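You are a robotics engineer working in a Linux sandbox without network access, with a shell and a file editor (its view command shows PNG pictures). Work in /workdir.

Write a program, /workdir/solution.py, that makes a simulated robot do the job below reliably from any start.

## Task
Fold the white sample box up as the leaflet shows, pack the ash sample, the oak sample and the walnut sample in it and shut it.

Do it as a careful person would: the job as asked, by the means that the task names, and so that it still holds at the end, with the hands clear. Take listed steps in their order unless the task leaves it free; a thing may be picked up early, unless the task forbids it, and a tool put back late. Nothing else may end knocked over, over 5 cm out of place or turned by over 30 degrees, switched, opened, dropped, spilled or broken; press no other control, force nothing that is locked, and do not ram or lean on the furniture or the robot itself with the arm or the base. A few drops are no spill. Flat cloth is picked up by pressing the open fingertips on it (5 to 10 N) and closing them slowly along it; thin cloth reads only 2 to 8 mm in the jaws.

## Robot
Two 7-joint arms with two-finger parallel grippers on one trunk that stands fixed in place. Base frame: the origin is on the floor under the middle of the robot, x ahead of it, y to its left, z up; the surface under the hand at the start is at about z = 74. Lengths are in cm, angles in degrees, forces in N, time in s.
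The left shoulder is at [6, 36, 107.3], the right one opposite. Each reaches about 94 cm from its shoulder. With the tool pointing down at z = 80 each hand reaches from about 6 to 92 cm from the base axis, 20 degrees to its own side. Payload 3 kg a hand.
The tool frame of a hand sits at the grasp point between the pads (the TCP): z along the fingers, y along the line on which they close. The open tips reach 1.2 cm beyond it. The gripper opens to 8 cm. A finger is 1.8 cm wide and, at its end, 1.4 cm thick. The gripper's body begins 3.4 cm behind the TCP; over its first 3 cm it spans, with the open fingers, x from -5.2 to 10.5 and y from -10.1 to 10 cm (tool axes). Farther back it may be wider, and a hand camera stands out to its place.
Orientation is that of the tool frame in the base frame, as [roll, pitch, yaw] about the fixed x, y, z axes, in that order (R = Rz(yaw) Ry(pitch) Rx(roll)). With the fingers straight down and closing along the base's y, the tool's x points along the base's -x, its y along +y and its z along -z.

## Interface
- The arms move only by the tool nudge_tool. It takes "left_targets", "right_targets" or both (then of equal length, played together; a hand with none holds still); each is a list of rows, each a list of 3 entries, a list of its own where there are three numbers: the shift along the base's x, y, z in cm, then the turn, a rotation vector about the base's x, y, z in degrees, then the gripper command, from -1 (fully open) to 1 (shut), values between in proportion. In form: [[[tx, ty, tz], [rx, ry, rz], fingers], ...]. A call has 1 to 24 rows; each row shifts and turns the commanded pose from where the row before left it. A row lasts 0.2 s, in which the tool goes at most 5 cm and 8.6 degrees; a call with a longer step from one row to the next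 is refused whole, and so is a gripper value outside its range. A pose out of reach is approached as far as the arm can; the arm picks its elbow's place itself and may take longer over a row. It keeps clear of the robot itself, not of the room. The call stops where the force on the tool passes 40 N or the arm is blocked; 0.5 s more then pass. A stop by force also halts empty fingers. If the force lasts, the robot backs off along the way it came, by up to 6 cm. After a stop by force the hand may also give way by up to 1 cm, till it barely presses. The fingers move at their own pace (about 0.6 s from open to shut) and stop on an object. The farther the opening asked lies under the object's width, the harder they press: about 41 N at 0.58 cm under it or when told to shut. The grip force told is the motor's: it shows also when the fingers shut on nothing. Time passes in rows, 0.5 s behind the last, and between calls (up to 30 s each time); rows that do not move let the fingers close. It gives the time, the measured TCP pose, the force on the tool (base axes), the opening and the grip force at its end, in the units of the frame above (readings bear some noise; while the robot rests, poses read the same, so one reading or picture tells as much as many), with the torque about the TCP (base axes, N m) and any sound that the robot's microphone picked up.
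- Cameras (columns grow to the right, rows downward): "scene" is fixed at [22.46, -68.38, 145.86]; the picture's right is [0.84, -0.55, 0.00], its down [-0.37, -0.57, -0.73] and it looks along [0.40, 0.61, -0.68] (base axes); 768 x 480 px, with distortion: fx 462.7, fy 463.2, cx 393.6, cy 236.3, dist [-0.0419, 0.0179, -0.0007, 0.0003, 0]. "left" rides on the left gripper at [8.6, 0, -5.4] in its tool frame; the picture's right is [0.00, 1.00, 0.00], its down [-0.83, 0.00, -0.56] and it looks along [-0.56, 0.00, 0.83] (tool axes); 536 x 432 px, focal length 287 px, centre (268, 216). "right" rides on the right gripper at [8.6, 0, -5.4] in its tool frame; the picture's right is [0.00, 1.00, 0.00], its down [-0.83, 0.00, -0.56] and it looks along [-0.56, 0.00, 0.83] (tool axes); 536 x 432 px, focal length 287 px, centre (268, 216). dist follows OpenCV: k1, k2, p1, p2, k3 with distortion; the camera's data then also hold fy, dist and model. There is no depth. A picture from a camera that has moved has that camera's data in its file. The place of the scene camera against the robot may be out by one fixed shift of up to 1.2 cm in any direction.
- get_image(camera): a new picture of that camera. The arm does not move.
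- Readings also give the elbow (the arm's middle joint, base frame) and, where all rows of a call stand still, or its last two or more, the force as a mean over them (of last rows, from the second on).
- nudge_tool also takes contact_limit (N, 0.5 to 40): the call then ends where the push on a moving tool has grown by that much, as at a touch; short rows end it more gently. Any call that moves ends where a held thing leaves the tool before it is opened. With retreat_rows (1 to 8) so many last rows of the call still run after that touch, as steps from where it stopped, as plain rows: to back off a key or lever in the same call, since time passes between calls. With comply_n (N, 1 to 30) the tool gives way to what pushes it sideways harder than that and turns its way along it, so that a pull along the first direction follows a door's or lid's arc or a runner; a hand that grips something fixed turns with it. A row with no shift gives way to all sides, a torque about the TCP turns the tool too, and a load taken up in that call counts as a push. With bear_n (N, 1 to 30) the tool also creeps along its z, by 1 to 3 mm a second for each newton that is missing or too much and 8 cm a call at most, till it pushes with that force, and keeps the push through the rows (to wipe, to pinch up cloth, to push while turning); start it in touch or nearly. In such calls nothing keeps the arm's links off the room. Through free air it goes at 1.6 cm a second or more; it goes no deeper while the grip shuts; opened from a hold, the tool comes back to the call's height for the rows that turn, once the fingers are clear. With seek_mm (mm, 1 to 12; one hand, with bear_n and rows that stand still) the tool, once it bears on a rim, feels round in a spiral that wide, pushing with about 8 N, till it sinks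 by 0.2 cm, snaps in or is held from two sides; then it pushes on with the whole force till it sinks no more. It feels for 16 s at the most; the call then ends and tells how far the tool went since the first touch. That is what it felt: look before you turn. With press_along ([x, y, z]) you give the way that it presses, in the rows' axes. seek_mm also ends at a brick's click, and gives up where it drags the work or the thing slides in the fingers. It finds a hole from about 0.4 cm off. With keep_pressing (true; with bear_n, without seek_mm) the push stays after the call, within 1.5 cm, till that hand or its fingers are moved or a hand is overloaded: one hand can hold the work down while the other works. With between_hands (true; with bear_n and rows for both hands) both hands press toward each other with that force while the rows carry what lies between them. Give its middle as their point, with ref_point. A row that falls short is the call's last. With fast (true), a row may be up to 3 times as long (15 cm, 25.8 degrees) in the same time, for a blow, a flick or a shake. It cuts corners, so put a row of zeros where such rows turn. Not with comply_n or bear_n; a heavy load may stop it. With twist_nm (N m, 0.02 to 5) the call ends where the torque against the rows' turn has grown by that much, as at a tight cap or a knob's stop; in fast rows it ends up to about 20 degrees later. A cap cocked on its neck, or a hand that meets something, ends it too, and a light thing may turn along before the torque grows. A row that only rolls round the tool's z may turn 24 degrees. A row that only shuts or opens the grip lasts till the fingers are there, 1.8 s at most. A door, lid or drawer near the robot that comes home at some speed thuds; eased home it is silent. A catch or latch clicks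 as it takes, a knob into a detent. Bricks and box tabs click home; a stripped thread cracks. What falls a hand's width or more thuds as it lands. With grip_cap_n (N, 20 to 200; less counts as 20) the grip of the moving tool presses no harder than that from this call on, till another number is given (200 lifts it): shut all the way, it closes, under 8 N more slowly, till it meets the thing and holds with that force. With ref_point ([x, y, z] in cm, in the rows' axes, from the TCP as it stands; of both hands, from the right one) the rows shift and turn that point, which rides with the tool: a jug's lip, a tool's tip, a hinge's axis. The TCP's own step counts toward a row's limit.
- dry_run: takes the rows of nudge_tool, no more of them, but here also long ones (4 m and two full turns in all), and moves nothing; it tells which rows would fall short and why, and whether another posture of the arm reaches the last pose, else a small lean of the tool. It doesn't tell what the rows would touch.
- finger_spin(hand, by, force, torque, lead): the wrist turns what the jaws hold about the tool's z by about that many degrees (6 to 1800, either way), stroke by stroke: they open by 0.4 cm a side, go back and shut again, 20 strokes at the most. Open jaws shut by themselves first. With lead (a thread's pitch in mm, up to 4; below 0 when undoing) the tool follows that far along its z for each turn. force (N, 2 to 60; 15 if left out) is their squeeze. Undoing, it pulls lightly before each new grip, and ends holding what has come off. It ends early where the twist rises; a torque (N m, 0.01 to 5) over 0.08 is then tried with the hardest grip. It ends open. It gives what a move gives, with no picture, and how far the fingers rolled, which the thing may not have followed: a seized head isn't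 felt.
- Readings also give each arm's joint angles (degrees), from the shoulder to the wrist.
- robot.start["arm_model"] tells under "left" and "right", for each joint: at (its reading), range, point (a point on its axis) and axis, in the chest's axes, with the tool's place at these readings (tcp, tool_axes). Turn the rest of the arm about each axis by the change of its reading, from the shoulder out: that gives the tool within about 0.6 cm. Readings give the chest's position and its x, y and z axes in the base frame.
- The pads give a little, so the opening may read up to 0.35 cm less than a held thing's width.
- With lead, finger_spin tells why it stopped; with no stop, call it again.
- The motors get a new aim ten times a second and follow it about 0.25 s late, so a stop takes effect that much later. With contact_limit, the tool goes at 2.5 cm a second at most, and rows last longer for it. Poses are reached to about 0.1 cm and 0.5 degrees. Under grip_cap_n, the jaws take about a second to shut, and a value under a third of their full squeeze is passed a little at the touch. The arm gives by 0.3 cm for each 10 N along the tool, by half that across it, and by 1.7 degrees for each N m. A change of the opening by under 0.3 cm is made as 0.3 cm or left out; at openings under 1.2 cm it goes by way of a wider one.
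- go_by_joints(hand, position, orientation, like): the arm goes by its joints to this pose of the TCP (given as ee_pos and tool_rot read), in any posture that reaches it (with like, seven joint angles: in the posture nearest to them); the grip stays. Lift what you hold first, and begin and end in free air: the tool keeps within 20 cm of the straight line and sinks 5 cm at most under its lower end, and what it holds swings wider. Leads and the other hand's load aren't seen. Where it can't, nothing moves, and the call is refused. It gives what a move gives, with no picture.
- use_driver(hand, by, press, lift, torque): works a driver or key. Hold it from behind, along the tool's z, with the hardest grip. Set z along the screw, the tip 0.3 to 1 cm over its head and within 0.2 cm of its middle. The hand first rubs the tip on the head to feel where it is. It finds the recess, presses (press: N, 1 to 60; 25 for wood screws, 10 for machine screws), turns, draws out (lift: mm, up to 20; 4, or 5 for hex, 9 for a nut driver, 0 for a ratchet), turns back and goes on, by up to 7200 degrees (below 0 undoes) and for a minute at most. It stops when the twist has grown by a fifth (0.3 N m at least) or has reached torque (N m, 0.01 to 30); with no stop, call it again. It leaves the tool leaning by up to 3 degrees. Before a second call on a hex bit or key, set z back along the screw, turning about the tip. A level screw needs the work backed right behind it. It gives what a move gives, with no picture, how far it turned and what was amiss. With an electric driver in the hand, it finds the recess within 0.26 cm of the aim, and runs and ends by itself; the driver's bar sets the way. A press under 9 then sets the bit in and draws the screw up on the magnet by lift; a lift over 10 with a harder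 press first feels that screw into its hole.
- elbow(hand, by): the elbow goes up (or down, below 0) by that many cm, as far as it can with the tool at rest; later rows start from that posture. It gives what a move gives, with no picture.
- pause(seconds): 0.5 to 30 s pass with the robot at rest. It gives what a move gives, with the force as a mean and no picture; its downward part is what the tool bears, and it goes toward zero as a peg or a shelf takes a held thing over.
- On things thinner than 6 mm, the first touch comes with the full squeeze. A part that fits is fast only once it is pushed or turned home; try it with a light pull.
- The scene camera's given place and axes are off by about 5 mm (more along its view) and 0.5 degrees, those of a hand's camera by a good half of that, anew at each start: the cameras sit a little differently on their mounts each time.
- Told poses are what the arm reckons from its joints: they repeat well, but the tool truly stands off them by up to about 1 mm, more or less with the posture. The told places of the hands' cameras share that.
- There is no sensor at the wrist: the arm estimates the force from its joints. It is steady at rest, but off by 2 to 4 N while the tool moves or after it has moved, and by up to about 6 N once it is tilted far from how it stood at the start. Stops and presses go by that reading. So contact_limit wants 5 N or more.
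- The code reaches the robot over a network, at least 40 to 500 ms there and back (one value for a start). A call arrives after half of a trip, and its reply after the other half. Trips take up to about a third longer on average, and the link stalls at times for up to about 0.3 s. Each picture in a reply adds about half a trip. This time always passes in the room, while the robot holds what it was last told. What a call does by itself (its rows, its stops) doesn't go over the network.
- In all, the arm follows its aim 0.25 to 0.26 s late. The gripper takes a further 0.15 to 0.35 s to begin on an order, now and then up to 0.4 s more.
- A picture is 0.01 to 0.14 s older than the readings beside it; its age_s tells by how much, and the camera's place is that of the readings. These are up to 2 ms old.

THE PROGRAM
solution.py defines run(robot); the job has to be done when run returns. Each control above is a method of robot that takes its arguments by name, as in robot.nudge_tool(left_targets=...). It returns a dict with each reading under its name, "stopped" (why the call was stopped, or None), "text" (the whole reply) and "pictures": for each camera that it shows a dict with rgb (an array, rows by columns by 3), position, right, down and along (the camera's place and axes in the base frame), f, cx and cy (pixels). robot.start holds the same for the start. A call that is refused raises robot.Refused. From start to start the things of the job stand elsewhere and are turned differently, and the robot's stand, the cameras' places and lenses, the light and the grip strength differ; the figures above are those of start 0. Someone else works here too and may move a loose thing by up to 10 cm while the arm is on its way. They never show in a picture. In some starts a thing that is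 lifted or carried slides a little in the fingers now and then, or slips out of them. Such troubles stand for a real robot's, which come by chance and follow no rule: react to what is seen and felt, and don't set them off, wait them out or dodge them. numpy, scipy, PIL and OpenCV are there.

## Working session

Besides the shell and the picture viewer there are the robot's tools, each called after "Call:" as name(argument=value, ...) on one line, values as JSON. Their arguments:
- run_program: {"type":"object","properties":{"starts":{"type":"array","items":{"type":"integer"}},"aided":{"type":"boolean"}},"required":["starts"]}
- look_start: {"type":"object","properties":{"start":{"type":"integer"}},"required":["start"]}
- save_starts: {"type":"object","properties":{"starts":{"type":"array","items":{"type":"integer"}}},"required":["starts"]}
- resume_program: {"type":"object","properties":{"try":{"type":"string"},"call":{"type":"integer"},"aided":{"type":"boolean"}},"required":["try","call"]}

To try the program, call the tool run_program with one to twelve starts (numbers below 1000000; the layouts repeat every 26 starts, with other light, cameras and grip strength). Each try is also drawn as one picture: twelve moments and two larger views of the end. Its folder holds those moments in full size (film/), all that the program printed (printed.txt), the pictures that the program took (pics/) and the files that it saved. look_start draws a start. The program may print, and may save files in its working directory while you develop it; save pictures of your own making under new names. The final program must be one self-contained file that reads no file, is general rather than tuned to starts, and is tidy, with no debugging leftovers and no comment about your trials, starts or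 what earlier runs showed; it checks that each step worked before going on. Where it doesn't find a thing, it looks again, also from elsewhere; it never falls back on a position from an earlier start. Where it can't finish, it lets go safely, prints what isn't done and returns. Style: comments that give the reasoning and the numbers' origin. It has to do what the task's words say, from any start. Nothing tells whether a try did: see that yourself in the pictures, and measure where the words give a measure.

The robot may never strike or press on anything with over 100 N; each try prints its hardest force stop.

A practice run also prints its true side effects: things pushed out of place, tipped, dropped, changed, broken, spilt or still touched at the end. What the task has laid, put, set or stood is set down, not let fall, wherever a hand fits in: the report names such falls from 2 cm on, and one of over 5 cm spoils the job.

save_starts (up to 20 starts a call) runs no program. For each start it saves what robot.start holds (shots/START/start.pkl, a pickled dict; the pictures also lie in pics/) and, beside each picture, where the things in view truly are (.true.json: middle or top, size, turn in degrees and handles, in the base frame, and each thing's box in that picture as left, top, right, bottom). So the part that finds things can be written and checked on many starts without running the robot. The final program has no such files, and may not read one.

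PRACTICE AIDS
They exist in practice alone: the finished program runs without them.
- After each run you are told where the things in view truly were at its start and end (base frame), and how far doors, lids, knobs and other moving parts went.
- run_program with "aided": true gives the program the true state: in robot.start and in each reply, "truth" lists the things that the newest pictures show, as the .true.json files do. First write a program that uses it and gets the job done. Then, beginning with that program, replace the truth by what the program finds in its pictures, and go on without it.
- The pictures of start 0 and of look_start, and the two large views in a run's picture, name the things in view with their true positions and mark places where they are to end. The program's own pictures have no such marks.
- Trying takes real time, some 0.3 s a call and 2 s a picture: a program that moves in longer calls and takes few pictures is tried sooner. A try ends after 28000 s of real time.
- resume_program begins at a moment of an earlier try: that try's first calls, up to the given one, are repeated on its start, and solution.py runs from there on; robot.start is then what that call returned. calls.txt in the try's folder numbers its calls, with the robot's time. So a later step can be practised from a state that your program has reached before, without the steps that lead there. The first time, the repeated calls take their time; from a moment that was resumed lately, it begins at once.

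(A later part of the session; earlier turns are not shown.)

```bash
cd /workdir && grep -H -E "far up|stage2|nick|prise" runs/0[1-3]*/printed.txt | sed 's/runs\///; s/_start/:/; s/\/printed.txt//' | cut -c1-170 | head -70
```

```text
012:10:   stage2 r at [ 8.05 -4.21  5.2 ] err [0. 0. 0.] F [6.99 1.41 2.6 ] w 8.01
016:10:     stage2 r [ 8.41 -4.94  4.94] err [0. 0. 0.] F [5.01 1.47 0.9 ] w 8.01
016:10:[40] far up t=62 box [49.75 -4.1 ] -11.8 LS=31
016:10:     stage2 r [-7.48 -4.84  5.56] err [0. 0. 0.] F [0.75 1.79 1.2 ] w 8.01
018:10:     stage2 r [ 8.17 -4.97  4.97] err [0. 0. 0.] F [ 3.49 -1.72  1.  ] w 8.01
018:10:[45] far up t=69 box [49.15 -4.25] -1.0 LS=30
018:10:     stage2 r [-7.75 -4.73  4.87] err [0. 0. 0.] F [-3.2  -0.05  0.  ] w 8.01
020:10:     stage2 r [ 8.2  -5.08  4.93] err [0. 0. 0.] F [ 3.89 -1.12  1.  ] w 8.01
020:10:[20] far up t=69 box [49.17 -4.25] -0.8 LS=30
020:10:     stage2 r [-8.48 -4.92  4.77] err [0. 0. 0.] F [-6.41  0.71 -0.8 ] w 8.01
025:10:     prise 0.5 l [-0.95 13.16  4.99] err [0. 0. 0.] F [-0.81  1.19  0.4 ] w 7.95
025:10:     prise 6.5 l [-0.87 13.42  5.14] err [0. 0. 0.] F [1.29 8.12 1.5 ] w 8.01
026:10:     prise 11.8 l [-0.8  13.33  4.5 ] err [0. 0. 0.] F [ 2.46 12.63  3.1 ] w 8.01
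026:10:     prise 7.0 l [-0.94 13.65  5.09] err [0. 0. 0.] F [ 1.89  6.83 -0.1 ] w 8.01
027:10:     prise 1.4 l [-0.89 12.03  5.42] err [0. 0. 0.] F [-1.42  2.08  1.3 ] w 7.95
028:10:     prise 7.1 l [-0.8  13.23  5.51] err [0. 0. 0.] F [2.51 6.24 0.6 ] w 8.01
031:10:     prise 0.7 r [  5.85 -25.39   3.41] err [0. 0. 0.] F [-0.7  -0.02  2.4 ] w 7.95
031:10:     prise 0.1 r [  5.47 -25.53   4.26] err [0. 0. 0.] F [-1.58  1.52  1.3 ] w 7.95
031:10:     prise 2.1 r [  5.36 -25.48   4.26] err [0. 0. 0.] F [-0.79 -0.25  1.7 ] w 7.95
033:10:     prise 15: 14.7 r [  8.29 -25.61   2.83] err [0. 0. 0.] F [15.04 -8.49  0.8 ] w 8.01
033:10:     prise 29: -2.5 r [  6.23 -25.22   3.63] err [0. 0. 0.] F [-2.08 -0.76  2.4 ] w 7.95
033:10:[15] nick t=337 box [49.54 -5.15] -2.9 LS=89 RS=89 RFE? LBE=87 RBE=85 FW=90 WT=79 IW=100 LW=6
033:10:     prise 15: 15.1 r [  8.3  -25.52   2.91] err [0. 0. 0.] F [13.28 -3.34  3.5 ] w 8.01
033:10:     prise 29: 13.0 r [  7.51 -25.51   3.99] err [0. 0. 0.] F [11.11 -3.95  7.2 ] w 8.01
033:10:[25] nick t=350 box [49.59 -5.22] -3.2 LS=89 RS=89 RFE? LBE=87 RBE=85 FW? WT=79 IW=100 LW=20
033:10:     prise 25: 9.4 r [  7.47 -25.1    3.51] err [0. 0. 0.] F [5.48 0.5  3.3 ] w 8.01
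033:10:     prise 48: 6.7 r [  6.01 -25.14   4.73] err [0. 0. 0.] F [ 2.71 -0.05 -1.2 ] w 8.01
033:10:     prise 25: 5.9 r [ -8.19 -25.42   2.56] err [0. 0. 0.] F [-7.09 -2.1  -1.8 ] w 8.01
033:10:     prise 48: 3.8 r [ -7.35 -25.37   3.97] err [0. 0. 0.] F [-5.   -3.78 -0.1 ] w 8.01
033:10:    if not s.prise(10,(25,48),tilt): raise RuntimeError
034:10:     prise 25: 6.2 r [ -8.2  -25.43   2.64] err [0. 0. 0.] F [-8.14 -3.06 -2.1 ] w 8.01
034:10:     prise 48: 4.1 r [ -7.35 -25.43   4.03] err [0. 0. 0.] F [-6.07 -0.74  1.  ] w 8.01
034:10:     prise 15: 0.8 r [ -0.02 -34.02   1.18] err [0. 0. 0.] F [-1.36 -0.81  1.1 ] w 0.0
034:10:[39] nick t=447 box [50.06 -4.05] 4.1 LS=89 RS=89 LBE=86 RBE=85 FW? WT=79 IW=100 LW=99 RW=66
034:10:     prise 15: 2.5 r [  0.09 -34.07   1.21] err [0. 0. 0.] F [-1.98 -2.46  5.1 ] w 0.0
034:10:[49] nick t=457 box [49.98 -3.29] 4.3 LS=89 RS=89 LBE=86 RBE=85 FW? WT=79 IW=100 LW=99 RW=66
034:10:     prise 15: 2.3 r [ -0.01 -35.01   1.19] err [0. 0. 0.] F [-1.31 -2.71  6.5 ] w 0.0
034:10:[59] nick t=465 box [50.02 -3.35] 4.2 LS=89 RS=89 LBE=86 RBE=85 FW? WT=79 IW=100 LW=99 RW=66
034:10:     prise 15: 3.6 r [  0.05 -34.75   1.21] err [0. 0. 0.] F [-0.26 -3.49  3.8 ] w 0.0
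034:10:[69] nick t=473 box [50.05 -3.29] 4.4 LS=89 RS=89 LBE=86 RBE=85 FW? WT=79 IW=100 LW=99 RW=66
035:10:     prise 25: 7.6 r [ -8.13 -25.49   2.65] err [0. 0. 0.] F [-8.39 -2.27 -1.6 ] w 8.01
035:10:     prise 48: 7.1 r [ -7.33 -25.47   3.92] err [0. 0. 0.] F [-7.91 -1.84  2.4 ] w 8.01
035:10:     prise 15: -0.9 r [ -2.34 -27.11   5.16] err [0. 0. 0.] F [-2.35 -1.11  1.9 ] w 0.0
035:10:[30] nick t=443 box [49.77 -5.38] -2.6 LS=89 RS=89 LBE=87 RBE=85 FW=90 WT=79 IW? LW=100 RW=90
035:10:     prise 15: -0.4 r [ -1.17 -29.33   1.95] err [0. 0. 0.] F [-1.88 -0.38  3.  ] w 0.0
035:10:[39] nick t=457 box [49.77 -5.38] -2.6 LS=89 RS=89 LBE=86 RBE=85 FW=90 WT=79 IW? LW=100 RW=90
035:10:     prise 15: 1.0 r [ -0.8  -29.56   1.6 ] err [0. 0. 0.] F [-2.43 -1.71  4.9 ] w 0.0
035:10:[49] nick t=467 box [49.77 -5.38] -2.6 LS=89 RS=89 LBE=86 RBE=85 FW=90 WT=79 IW? LW=100 RW=90
035:10:     prise 15: 3.8 r [ -0.79 -29.66   1.63] err [0. 0. 0.] F [-1.61 -4.18  5.1 ] w 0.0
035:10:[59] nick t=476 box [49.77 -5.38] -2.6 LS=89 RS=89 LBE=86 RBE=85 FW=90 WT=79 IW? LW=100 RW=90
036:10:     prise 15: 14.9 r [ -0.03 -34.73   2.25] err [0. 0. 0.] F [ -1.99 -18.32   0.7 ] w 0.0
036:10:     prise 29: 11.1 r [ -0.03 -34.37   3.24] err [0. 0. 0.] F [ -2.98 -14.57   4.2 ] w 0.0
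036:10:[12] nick t=443 box [49.77 -5.33] -2.6 LS=89 RS=89 LBE=87 RBE=85 FW=90 WT=79 IW=100 LW=100 RW=90 FL=8
036:10:     prise 25: 7.4 r [ -0.02 -34.23   3.02] err [0. 0. 0.] F [-0.42 -8.53  2.1 ] w 0.0
036:10:     prise 48: 1.6 r [ -0.   -33.05   4.27] err [0. 0. 0.] F [-2.68 -2.72  1.2 ] w 0.0
036:10:     prise 12: 2.2 r [  1.95 -30.12   5.69] err [0. 0. 0.] F [ 0.5  -4.08  1.7 ] w 0.0
036:10:     prise 25: 1.9 r [  1.94 -28.53  10.3 ] err [0. 0. 0.] F [-0.82 -3.84  0.8 ] w 0.0
036:10:     prise 45: -1.0 r [  1.9  -24.78  16.3 ] err [0. 0. 0.] F [ 0.04 -0.9   2.2 ] w 0.0
```

```bash
cd /workdir && ls && ls src dev && wc -l src/*.py && cat src/a_base.py
```

```text
__pycache__
dev
pics
runs
shots
solution.py
src
start0
v
dev:
aid.py
base0.py
base1.py
both.py
calls.py
ed.py
fitik.py
fits.py
geo.py
kin.py
logw.py
mk.sh
mock.py
mock2.py
mont.py
motion.py
rect.py
showlog.py
steps.py
sw2.py
swiv.py
t1.py
top.py
top2.py
top3.py
tr.sh
vt.py
wrap.py

src:
a_base.py
b_model.py
c_vision.py
d_motion.py
e_job.py
mk.py
   60 src/a_base.py
  182 src/b_model.py
  217 src/c_vision.py
  163 src/d_motion.py
  701 src/e_job.py
   12 src/mk.py
 1335 total
"""Fold the white sample box as its leaflet shows, pack the three wood samples and shut it.

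Lengths are in cm, angles in degrees and forces in N. The box frame has its origin on the table under the
middle of the box's floor. Y points to the front wall, X to the side that lies farther from the robot.
"""
import itertools
import math

import cv2
import numpy as np
from scipy import ndimage, optimize, spatial
from scipy.spatial.transform import Rotation

X, Y, Z = np.eye(3)
TABLE = 74.0  # height of the table top, from the task


class Stuck(Exception):
    """A step that could not be done."""


class Blocked(Exception):
    """A hand met something on its way; worth a new look and another try."""


def vec(*parts):
    return np.array(parts, float)


def norm(v):
    return np.linalg.norm(v, axis=-1)


def sind(angle):
    return np.sin(np.radians(angle))


def cosd(angle):
    return np.cos(np.radians(angle))


def wrap(angle, period=360):
    return (angle + period / 2) % period - period / 2


def turning(axis, angles):
    """Rotation matrices about a unit axis, for one angle or an array of them."""
    cross = np.cross(np.eye(3), axis)
    angles = np.asarray(angles, float)[..., None, None]
    return np.eye(3) + sind(angles) * cross + (1 - cosd(angles)) * (cross @ cross)


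def arc(out, length, angle):
    """Where the end of a strip is, from its crease, when it has been raised from the direction `out`."""
    return length * (out * cosd(angle) + Z * sind(angle))


def span(half, step):
    """Values from -half to half."""
    return step * np.arange(-round(half / step), round(half / step) + 1)
```

```bash
cd /workdir && cat src/b_model.py
```

```text
# ---------------------------------------------------------------------------------------------------------
# The things: the box as a tree of hinged panels, and a sample as a block
# ---------------------------------------------------------------------------------------------------------

CARD = 0.3  # thickness of the card; the creases turn about its middle


def both_sides(name, parent, outline):
    """A panel of the far side and its mirror image on the near side."""
    return {f'{side} {name}': (parent.format(side), [(sign * x, y) for x, y in outline])
            for side, sign in (('far', 1), ('near', -1))}


# Each panel's parent and its outline on the flat blank, measured in pictures. An outline begins with the
# two ends of the panel's crease.
PANELS = {
    **both_sides('side', 'floor', [(9.15, -8.32), (9.15, 8.32), (14.1, 8.32), (14.1, -8.32)]),
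    **both_sides('back ear', '{} side', [(9.45, -8.32), (13.9, -8.32), (13.9, -12.2), (12.9, -14.2), (9.45, -14.2)]),
    **both_sides('front ear', '{} side', [(9.45, 8.32), (13.9, 8.32), (13.9, 12.2), (12.9, 14.2), (9.45, 14.2)]),
    'front wall': ('floor', [(-9.15, 8.66), (9.15, 8.66), (9.15, 13.57), (-9.15, 13.57)]),
    'wall top': ('front wall', [(-8.95, 13.57), (8.95, 13.57), (8.95, 14.25), (-8.95, 14.25)]),
    'inner wall': ('wall top', [(-8.95, 14.25), (8.95, 14.25), (8.65, 18.85), (-8.65, 18.85)]),
    'back wall': ('floor', [(-9.15, -8.66), (9.15, -8.66), (9.15, -13.55), (-9.15, -13.55)]),
    'lid': ('back wall', [(-8.68, -13.55), (8.68, -13.55), (8.68, -29.85), (-8.68, -29.85)]),
    **both_sides('wing', 'lid', [(8.68, -29.4), (8.68, -14.25), (10.4, -15.05), (11.8, -16.75), (12.87, -18.9),
                                 (12.87, -27.75)]),
    'flap': ('lid', [(-8.3, -29.85), (8.3, -29.85), (7.15, -34.1), (-7.15, -34.1)]),
}
FLOOR = [(9.15, 8.66), (9.15, -8.66), (-9.15, -8.66), (-9.15, 8.66)]


class Edge:
    """A straight edge of a flat, convex face, with marks along it to be compared with pictures."""

    def __init__(self, a, b, inside):
        self.middle, self.length = (a + b) / 2, norm(b - a)
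        self.along = (b - a) / self.length
        inward = inside - a - self.along * ((inside - a) @ self.along)
        self.inward = inward / norm(inward)
        n = round(self.length)
        points = a + np.outer(np.arange(n) + 0.5, b - a) / max(n, 1)
        # A mark is a point on the edge and two helpers, just along the edge and just inside the face.
        self.marks = points[:, None] + 0.1 * np.array([0 * a, self.along, self.inward])


def edges(outline, z):
    corners = np.c_[outline, np.full(len(outline), z)]
    return [Edge(a, b, corners.mean(0)) for a, b in zip(corners, np.roll(corners, -1, 0))]


def carried(frame, marks):
    rotation, shift = frame
    return np.einsum('nij,mkj->nmki', rotation, marks, optimize=True) + shift[:, None, None]


class Thing:
    """A thing on the table. Its state is x, y, turn and then the angles of its creases, if it has any."""

    NAMES = ['x', 'y', 'turn']

    def __init__(self, *state):
        self.state = np.zeros(len(self.NAMES))
        self.state[:len(state)] = state

    def __getitem__(self, name):
        return self.state[self.NAMES.index(name)]

    def __setitem__(self, name, value):
        self.state[self.NAMES.index(name)] = value

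    @property
    def centre(self):
        return vec(self['x'], self['y'], TABLE)

    @property
    def axes(self):
        return turning(Z, self['turn'])

    def point(self, local):
        return self.centre + np.asarray(local, float) @ self.axes.T

    def local(self, point):
        return (point - self.centre) @ self.axes

    def copy(self):
        return type(self)(*self.state)

    def varied(self, shifts):
        """All the states that the given shifts of single values combine to."""
        grid = np.stack(np.meshgrid(*shifts.values()), -1).reshape(-1, len(shifts))
        states = np.tile(self.state, (len(grid), 1))
        states[:, [self.NAMES.index(name) for name in shifts]] += grid
        return states

    @staticmethod
    def frame(states):
        return turning(Z, states[:, 2]), np.c_[states[:, :2], np.full(len(states), TABLE)]


class Box(Thing):
    NAMES = Thing.NAMES + list(PANELS)
    EDGES = {'floor': edges(FLOOR, CARD / 2), **{name: edges(PANELS[name][1], CARD / 2) for name in PANELS}}

    def expect(self, angles):
        for name, angle in angles.items():
            self[name] = angle

    def frames(self, states):
        """For each panel, the rotations and shifts that carry it from the flat blank to its place."""
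        frames = {'floor': self.frame(states)}
        for i, (name, (parent, _)) in enumerate(PANELS.items()):
            crease = self.EDGES[name][0]
            fold = turning(np.cross(crease.inward, Z), states[:, 3 + i])
            rotation, shift = frames[parent]
            frames[name] = rotation @ fold, shift + np.einsum('nij,nj->ni', rotation, crease.middle - fold @ crease.middle)
        return frames

    def shown_edges(self, panel):
        """A cut edge always shows; a crease only once it is well folded."""
        family = [name for name in PANELS if panel in (name, PANELS[name][0])]
        flat = [self.EDGES[name][0] for name in family if abs(self[name]) < 30]
        return [edge for edge in self.EDGES[panel] if all(norm(edge.middle - c.middle) > 0.6 for c in flat)]

    def marks(self, states, eye, panels=None):
        """Marks round the faces that the panels turn to the eye."""
        frames, marks = self.frames(states), [np.zeros((len(states), 0, 3, 3))]
        for panel in panels or self.EDGES:
            shown = [edge.marks for edge in self.shown_edges(panel)]
            if shown:
                points = carried(frames[panel], np.concatenate(shown))
                normal = frames[panel][0][:, None, None, :, 2]
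                side = np.sign(np.sum((eye - points[:, :1, :1]) * normal, -1, keepdims=True))
                marks.append(points + side * normal * CARD / 2)
        return np.concatenate(marks, 1)

    def hides(self, points, eye):
        """Which of the points lie behind a panel."""
        hidden = np.zeros(len(points), bool)
        for panel, (rotation, shift) in self.frames(self.state[None]).items():
            start, ends = (eye - shift[0]) @ rotation[0], (points - shift[0]) @ rotation[0]
            share = (start[2] - CARD / 2) / (start[2] - ends[:, 2] + 1e-9)
            hits = start + share[:, None] * (ends - start)
            inside = np.all([(hits - edge.middle) @ edge.inward > -0.1 for edge in self.EDGES[panel]], 0)
            hidden |= inside & (share > 0) & (share < 1) & (np.abs(ends[:, 2] - CARD / 2) > 0.6 * CARD)
        return hidden

    @staticmethod
    def contrast(step):
        """How much whiter a face is than what lies beside it: the table and the card's cut edges are brown.

        From wood to card, the logarithm of blue over red rises by about 0.5. Half of that counts in full.
        """
        return step @ vec(-1, 0.35, 1) / 0.25


class Sample(Thing):
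    SIZE = vec(11, 4, 1.7)
    EDGES = edges([(5.5, 2), (-5.5, 2), (-5.5, -2), (5.5, -2)], SIZE[2])

    def marks(self, states, eye, panels=None):
        """Marks round the top, and again round the whole outline, which runs along the foot of the sides in sight."""
        top = carried(self.frame(states), np.concatenate([edge.marks for edge in self.EDGES]))
        facing = np.sum((eye - top[:, :, :1]) * (top[:, :, :1] - top[:, :, 2:]), -1, keepdims=True) > 0
        return np.concatenate([top, top - facing * Z * self.SIZE[2]], 1)

    def gap(self, points):
        """How far points are from the sample, seen from above."""
        return norm(np.maximum(np.abs(self.local(points)) - self.SIZE / 2, 0)[..., :2])

    @property
    def rim(self):
        return self.point([edge.middle + edge.along * edge.length * k for edge in self.EDGES for k in span(0.5, 0.1)])

    def hides(self, points, eye):
        return np.zeros(len(points), bool)

    @staticmethod
    def contrast(step):
        """Any change of colour counts: a sample may be lighter or darker than what it lies on."""
        return norm(step) / 0.3
```

```bash
cd /workdir && cat src/c_vision.py
```

```text
# ---------------------------------------------------------------------------------------------------------
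# Vision: the models' outlines are laid over the hand cameras' pictures
# ---------------------------------------------------------------------------------------------------------

class View:
    """A picture of a hand camera. `mount` corrects the camera's told place: a shift and a turn in its axes."""

    CLEAR_ROWS = 288  # the hand's own fingers show below this row

    def __init__(self, picture, mount):
        self.picture, self.mount = picture, mount
        rgb = cv2.GaussianBlur(np.asarray(picture['rgb'], np.float32), (0, 0), 0.7)
        self.colours = np.log(rgb + 8)  # differences of logarithms don't depend on light or colour cast
        self.told_axes = np.array([picture[axis] for axis in ('right', 'down', 'along')], float).T

    @property
    def eye(self):
        return self.picture['position'] + self.told_axes @ self.mount[:3]

    def project(self, points):
        """The points' pixels, and how many pixels a cm takes there."""
        axes = self.told_axes @ Rotation.from_rotvec(self.mount[3:], degrees=True).as_matrix()
        seen = (points - self.eye) @ axes
        scale = self.picture['f'] / np.maximum(seen[..., 2], 0.1)
        return seen[..., :2] * scale[..., None] + (self.picture['cx'], self.picture['cy']), scale

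    def covers(self, pixels):
        return np.all((pixels > 3) & (pixels < (self.colours.shape[1] - 4, self.CLEAR_ROWS)), -1)

    def colour(self, pixels):
        """Colours at a two-dimensional array of pixels."""
        return cv2.remap(self.colours, pixels.astype(np.float32), None, cv2.INTER_LINEAR, borderMode=cv2.BORDER_REPLICATE)

    def crossings(self, marks):
        """The marks' pixels, the direction across their edges into the face, and the scale."""
        pixels, scale = self.project(marks)
        along, inward = pixels[..., 1, :] - pixels[..., 0, :], pixels[..., 2, :] - pixels[..., 0, :]
        across = along[..., ::-1] * (1, -1) / (norm(along)[..., None] + 1e-9)
        return pixels[..., 0, :], across * np.sign(np.sum(across * inward, -1, keepdims=True)), scale[..., 0]

    def evidence(self, thing, marks, reach):
        """For each mark, from 1 where the thing's edge runs within `reach` cm of it to 0 where none does."""
        pixels, across, scale = self.crossings(marks)
        across = across * np.maximum(reach * scale, 1.5)[..., None]
        inner, outer = pixels + across, pixels - across
        contrast = thing.contrast(self.colour(inner) - self.colour(outer))
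        return np.clip(contrast, -0.5, 1) * (self.covers(inner) & self.covers(outer))

    def in_sight(self, thing, panels=None):
        """The thing's marks as it stands, and which of them this picture should show."""
        marks = thing.marks(thing.state[None], self.eye, panels)[0]
        return marks, self.covers(self.project(marks[:, 0])[0]) & ~thing.hides(marks[:, 0], self.eye)

    def matches(self, thing, reach):
        """The marks that have an edge within `reach` pixels, where that edge is, and the way across it."""
        marks, shown = self.in_sight(thing)
        pixels, across, scale = self.crossings(marks)
        offsets = span(reach + 1.5, 0.25)
        colours = self.colour(pixels[:, None] + offsets[:, None] * across[:, None])
        steps = thing.contrast(colours[:, 12:] - colours[:, :-12])  # over three pixels
        offsets = offsets[6:-6]
        best = np.argmax(steps * (1 - 0.5 * (offsets / reach) ** 2), 1)
        near = np.abs(offsets - offsets[best, None]) <= 2
        peak = np.max(steps * near, 1, keepdims=True)
        weights = near * np.maximum(steps - 0.7 * peak, 1e-9)
        found = pixels + across * (weights @ offsets / weights.sum(1))[:, None]
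        good = np.flatnonzero(shown & (peak[:, 0] > 0.35))
        return good, found[good], across[good]


def scores(views, thing, states, reach, panels=None, every=1):
    """How well each of the states agrees with the views."""
    return np.concatenate([
        sum(view.evidence(thing, thing.marks(part, view.eye, panels)[:, ::every], reach).sum(1) for view in views)
        for part in np.array_split(states, len(states) // 1000 + 1)])


def search(views, thing, shifts, reach, panels=None, every=1):
    """Sets the thing to the best of the states that the shifts lead to."""
    states = thing.varied(shifts)
    thing.state = states[np.argmax(scores(views, thing, states, reach, panels, every))]


def close_in(views, thing, start, panels=None):
    """Searches for the thing's place in ever finer steps; the first step is `start` cm."""
    lever = 20 if isinstance(thing, Box) else 5  # from the middle to the outermost edges
    for step in start / 2.0 ** np.arange(round(math.log2(start / 0.15)) + 1):
        shifts = {'x': span(2 * step, step), 'y': span(2 * step, step), 'turn': span(3, 1) * math.degrees(step / lever)}
        search(views, thing, shifts, step, panels)


def refine(views, thing, names, mounts=()):
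    """Fits the named values of the state, and the cameras' mounts if given, to the edges nearest to the marks.

    Values that the pictures say little about stay where they are, within about 0.5 cm or 3 degrees, and
    the mounts within the 0.3 cm and 0.3 degrees that the task gives for them.
    """
    slots = [thing.NAMES.index(name) for name in names]
    start = np.concatenate([thing.state[slots], *mounts])
    slack = np.r_[[0.5 if name in ('x', 'y') else 3 for name in names], np.full(6 * len(mounts), 0.3)]

    def apply(values):
        for i, mount in enumerate(mounts):
            mount[:] = values[len(slots) + 6 * i:][:6]
        state = thing.state.copy()
        state[slots] = values[:len(slots)]
        return state

    def misfit(values):
        state, parts = apply(values), [(values - start) / slack]
        for view, (good, found, across) in zip(views, matches):
            pixels = view.project(thing.marks(state[None], view.eye)[0, good, 0])[0]
            parts.append(np.sum((pixels - found) * across, 1) / 0.7)  # edges are found to about 0.7 pixels
        return np.concatenate(parts)

    values = start
    for reach in (7, 4, 3) if mounts else (4, 3):
        matches = [view.matches(thing, reach) for view in views]
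        values = optimize.least_squares(misfit, values, loss='cauchy', x_scale=slack, max_nfev=8).x
        thing.state = apply(values)


def agreement(views, thing, panels=None):
    """The share of the edges in sight that the pictures bear out; 0 if less than 8 cm of them is in sight."""
    found = []
    for view in views:
        marks, shown = view.in_sight(thing, panels)
        if shown.any():
            found.extend(view.evidence(thing, marks[None, shown], 0.2)[0] > 0.4)
    return np.mean(found) if len(found) >= 8 else 0.0


def find_blank(views):
    """Searches the table within the arms' reach for the flat blank, lying any way round."""
    box = Box(64, -10, 0)
    search(views, box, {'x': span(22, 2), 'y': span(28, 2), 'turn': span(180, 6)}, 2.0, every=5)
    close_in(views, box, 1.2)
    refine(views, box, Thing.NAMES)
    return box


def samples_in(view, middle, half):
    """The samples that a view shows whole within `half` cm, in x and y, of `middle`."""
    states = Sample(*middle[:2]).varied({'x': span(half[0], 0.8), 'y': span(half[1], 0.8), 'turn': np.arange(0, 180, 10)})
    states = states[view.covers(view.project(Thing.frame(states)[1])[0])]
    if not len(states):
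        return []
    rating, found = scores([view], Sample(), states, 0.6, every=3), []
    for _ in range(15):
        sample = Sample(*states[np.argmax(rating)])
        rating[norm(states[:, :2] - sample.state[:2]) < 2] = -np.inf
        close_in([view], sample, 0.6)
        refine([view], sample, Thing.NAMES)
        face = sample.point([(x, y, Sample.SIZE[2]) for x in span(4.5, 0.5) for y in span(1, 0.5)])
        colours = view.colour(view.project(face)[0][None])[0]
        # The white label covers about a quarter of the top; even on the pale ash it is bluer by 0.12.
        wood, label = np.percentile(colours[:, 2] - colours[:, 0], (25, 88))
        sample.fit = agreement([view], sample)
        sample.darkness = np.ptp(np.percentile(colours[:, 2], (25, 88)))  # of the wood against its label
        if sample.fit > 0.77 and label - wood > 0.08 and view.covers(view.project(sample.rim)[0]).all():
            found.append(sample)
    return distinct(found)


def distinct(samples):
    """Of finds that overlap, only the one that fits best."""
    kept = []
    for sample in sorted(samples, key=lambda sample: -sample.fit):
        spine = sample.point(np.outer(span(4, 1), X))
        if all(other.gap(spine).min() > 0.5 for other in kept):
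            kept.append(sample)
    return kept


def table_grid(xs, ys):
    return np.stack(np.meshgrid(xs, ys, [TABLE], indexing='ij'), -1)[:, :, 0]


def off_blank(view, box, grid, margin):
    """Which points of a grid on the table the view shows, at least `margin` cells clear of the blank."""
    covered = box.hides(grid.reshape(-1, 3) - 0.1 * Z, view.eye).reshape(grid.shape[:2])
    return view.covers(view.project(grid)[0]) & ~ndimage.maximum_filter(covered, 2 * margin + 1)


def find_table_edge(views, box):
    """The x of the table's front edge, which runs along y: the last long line that the views agree on.

    Lines on the floor lie far lower, so views from different x don't agree on them.
    """
    xs, lines = np.arange(30, box['x'], 0.2), []
    grid = table_grid(xs, np.arange(-55, 33, 0.4))
    for view in views:
        colours, shown = view.colour(view.project(grid)[0]), off_blank(view, box, grid, 4)
        steps = [(b - a)[both] for a, b, both in zip(colours, colours[2:], shown[:-2] & shown[2:])]
        # The grain of the top gives steps of up to 0.07, its edge 0.2 and more.
        steps = np.array([norm(np.median(step, 0)) if len(step) > 40 else 0 for step in steps])
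        lines.append(xs[1:-1][(steps > 0.11) & (steps == ndimage.maximum_filter(steps, 5))])
    agreed = [(a + b) / 2 for a, b in itertools.product(*lines) if abs(a - b) < 1.2]
    return max(agreed, default=None)


def find_obstacles(views, box, edge):
    """Points of the table behind the blank that the leaflet or other grey things cover in all views of them."""
    grid = table_grid(np.arange(edge + 25, 104, 0.4), np.arange(-65, 45, 0.4))
    grey, bare = np.zeros((2, *grid.shape[:2]), bool)
    for view in views:
        colours, shown = view.colour(view.project(grid)[0]), off_blank(view, box, grid, 2)
        blue = colours[..., 2] - colours[..., 0]
        if shown.any():
            wooden = blue < np.percentile(blue[shown], 15) + 0.3
            grey, bare = grey | shown & ~wooden, bare | shown & wooden
    # Patches under 5 cm across are samples or their labels.
    patches, _ = ndimage.label(grey & ~bare)
    large = np.unique(patches[ndimage.minimum_filter(patches > 0, 12)])
    return grid[np.isin(patches, large)][:, :2]
```

```bash
cd /workdir && cat src/d_motion.py
```

```text
# ---------------------------------------------------------------------------------------------------------
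# Motion
# ---------------------------------------------------------------------------------------------------------

TIP = 1.2  # the fingertips reach this far beyond the TCP
FINGER_HALF_WIDTH = 0.9
FINGER_THICKNESS = 1.4
OPEN = 8.0
NARROW = 1.3  # for touching things: fingers that press on each other jolt when they meet the table


class Pose:
    """A tool pose: its place, its turn about the upright, and how far the hand's body leans toward x and y.

    At yaw 0 the fingers close along y and the camera is on the robot's side of the hand.
    """

    def __init__(self, p, yaw=0.0, lean=(0, 0)):
        self.p, self.yaw, self.lean = np.array(p, float), float(yaw), np.array(lean, float)[:2]

    @property
    def axes(self):
        tilt = Rotation.from_rotvec([-self.lean[1], self.lean[0], 0], degrees=True).as_matrix()
        return tilt @ turning(Z, self.yaw) @ np.diag([-1.0, 1.0, -1.0])

    def __add__(self, shift):
        return Pose(self.p + shift, self.yaw, self.lean)

    def at_height(self, z):
        return Pose((self.p[0], self.p[1], z), self.yaw, self.lean)

    def by(self, part):
        """The pose that puts this part of the hand, given in the tool's frame, where the TCP was."""
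        return self + -(self.axes @ part)

    def toward(self, other, share):
        return Pose(self.p + share * (other.p - self.p), self.yaw + share * (other.yaw - self.yaw),
                    self.lean + share * (other.lean - self.lean))


class Hand:
    """One arm. `pose` follows the commanded pose, since the robot takes rows as steps from that."""

    def __init__(self, robot, name):
        self.robot, self.name, self.reply = robot, name, robot.start
        self.side = 1 if name == 'left' else -1
        self.shoulder = vec(6, 36 * self.side, 107.3)
        self.outward = -90 * self.side  # the yaw that turns the camera away from the other hand
        self.mount = np.zeros(6)
        self.opening = self.width
        self.pose = Pose((0, 0, 0))
        self.take_stock()

    def read(self, what):
        return np.array(self.reply[f'{self.name}_{what}'], float)

    @property
    def width(self):
        return float(self.read('gripper_width'))

    def take_stock(self):
        """Takes the measured pose for the commanded one."""
        axes = Rotation.from_euler('xyz', self.read('tool_rot'), degrees=True).as_matrix()
        up = -axes[:, 2]
        lean = up[:2] * math.degrees(math.atan2(norm(up[:2]), up[2])) / max(norm(up[:2]), 1e-9)
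        twist = Pose(up, 0, lean).axes.T @ axes
        yaw = -math.degrees(math.atan2(twist[1, 0], twist[0, 0]))
        self.pose = Pose(self.read('ee_pos'), self.pose.yaw + wrap(yaw - self.pose.yaw), lean)

    def view(self):
        return View(self.robot.get_image(camera=self.name)['pictures'][self.name], self.mount)

    def reaches(self, pose):
        """By the arm's model the wrist lies 20.7 cm up the tool's axis and 8.8 cm off it, at most 71.9 cm from
        the shoulder. The last centimetre is left out, as the elbow straightens fast there."""
        up = -pose.axes[:, 2]
        way = self.shoulder - pose.p - 20.7 * up
        return math.hypot(norm(way - up * (way @ up)) - 8.8, way @ up) < 70.8

    def reaching_for(self, point):
        """The poses in reach that set the fingertips down at the point, the most upright first.

        They lean toward the shoulder, with the camera on either side, and stand on the tips' nearer edge.
        """
        way = (point - self.shoulder) * (1, 1, 0)
        way, yaw = way / norm(way), math.degrees(math.atan2(way[1], way[0]))
        for lean, (turn, sign) in itertools.product(range(0, 33, 4), ((0, 1), (2 * self.outward, -1))):
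            pose = Pose(point - FINGER_HALF_WIDTH * way, yaw + turn, -lean * way).by((sign * FINGER_HALF_WIDTH, 0, TIP))
            if self.reaches(pose):
                yield pose

    def move(self, *way, step=4.0, opening=None, **options):
        """Goes through the poses in rows of at most `step` cm. Tells whether nothing stopped it."""
        self.opening = self.opening if opening is None else opening
        grip = float(np.clip(1 - 2 * self.opening / OPEN, -1, 1))
        stops = [self.pose]
        for goal in way or [self.pose]:
            start = stops[-1]
            turn = math.hypot(goal.yaw - start.yaw, norm(goal.lean - start.lean))
            n = max(1, math.ceil(max(norm(goal.p - start.p) / step, turn / 7.5) - 1e-9))
            stops += [start.toward(goal, (i + 1) / n) for i in range(n)]
        rows = [[(b.p - a.p).tolist(), Rotation.from_matrix(b.axes @ a.axes.T).as_rotvec(degrees=True).tolist(), grip]
                for a, b in zip(stops, stops[1:])]
        for i in range(0, len(rows), 24):
            self.reply = self.robot.nudge_tool(**{self.name + '_targets': rows[i:i + 24]}, **options)
            free = not self.reply['stopped'] and 'short by' not in self.reply['text']
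            self.pose = stops[min(i + 24, len(rows))]
            if not free:
                break
        if not free or 'bear_n' in options:
            self.take_stock()
        return free

    def press(self, newtons, along, *way, settle=0, **options):
        """Builds up a push during `settle` still rows and keeps it along the way."""
        return self.move(*[self.pose] * settle, *way, bear_n=newtons, press_along=along.tolist(), **options)

    def wait(self, seconds):
        self.reply = self.robot.pause(seconds=seconds)

    @property
    def pinches(self):
        """Whether the fingers are shut on card."""
        return self.opening == 0 and 0.1 < self.width < 0.7

    def rise(self, height):
        """Lets go of any card, and goes straight up till the TCP is at least this high over the table."""
        if self.pinches:
            self.move(opening=3.2)
        if self.pose.p[2] < TABLE + height - 0.2:
            self.move(self.pose.at_height(TABLE + height))
            self.take_stock()  # a hand that was pressing had been commanded deeper than it stood

    def swing(self, goal):
        """Goes by the joints into a posture with the elbow out, where the wrist is far from its singular pose.

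        The elbow drifts during long straight moves, so each new approach starts from here.
        """
        angles = Rotation.from_matrix(goal.axes).as_euler('xyz', degrees=True)
        like = [-55, 55, 62, 135, -70, 42, 50 + self.side * goal.yaw]
        try:
            self.reply = self.robot.go_by_joints(hand=self.name, position=goal.p.tolist(),
                                                 orientation=angles.tolist(), like=like)
        except self.robot.Refused:
            return  # nothing has moved, and the straight way is left
        self.pose = goal
        self.take_stock()

    def go(self, goal, opening=None, over=11):
        """Rises to `over` cm above the table, crosses, and comes down gently. Tells whether it got there."""
        above = goal.at_height(max(TABLE + over, goal.p[2]))
        self.rise(above.p[2] - TABLE)
        if norm(above.p - self.pose.p) > 6:
            self.swing(above + vec(0, 4 * self.side, 2))  # a little away from the other hand
        if not self.move(above, opening=opening, step=2.5):
            return False
        return above.p[2] - goal.p[2] < 0.05 or self.move(goal, step=1.0, contact_limit=12)

    def withdraw(self):
        """Waits high up on its own side."""
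        self.go(Pose((48, 34 * self.side, TABLE + 28), self.outward / 2))
```

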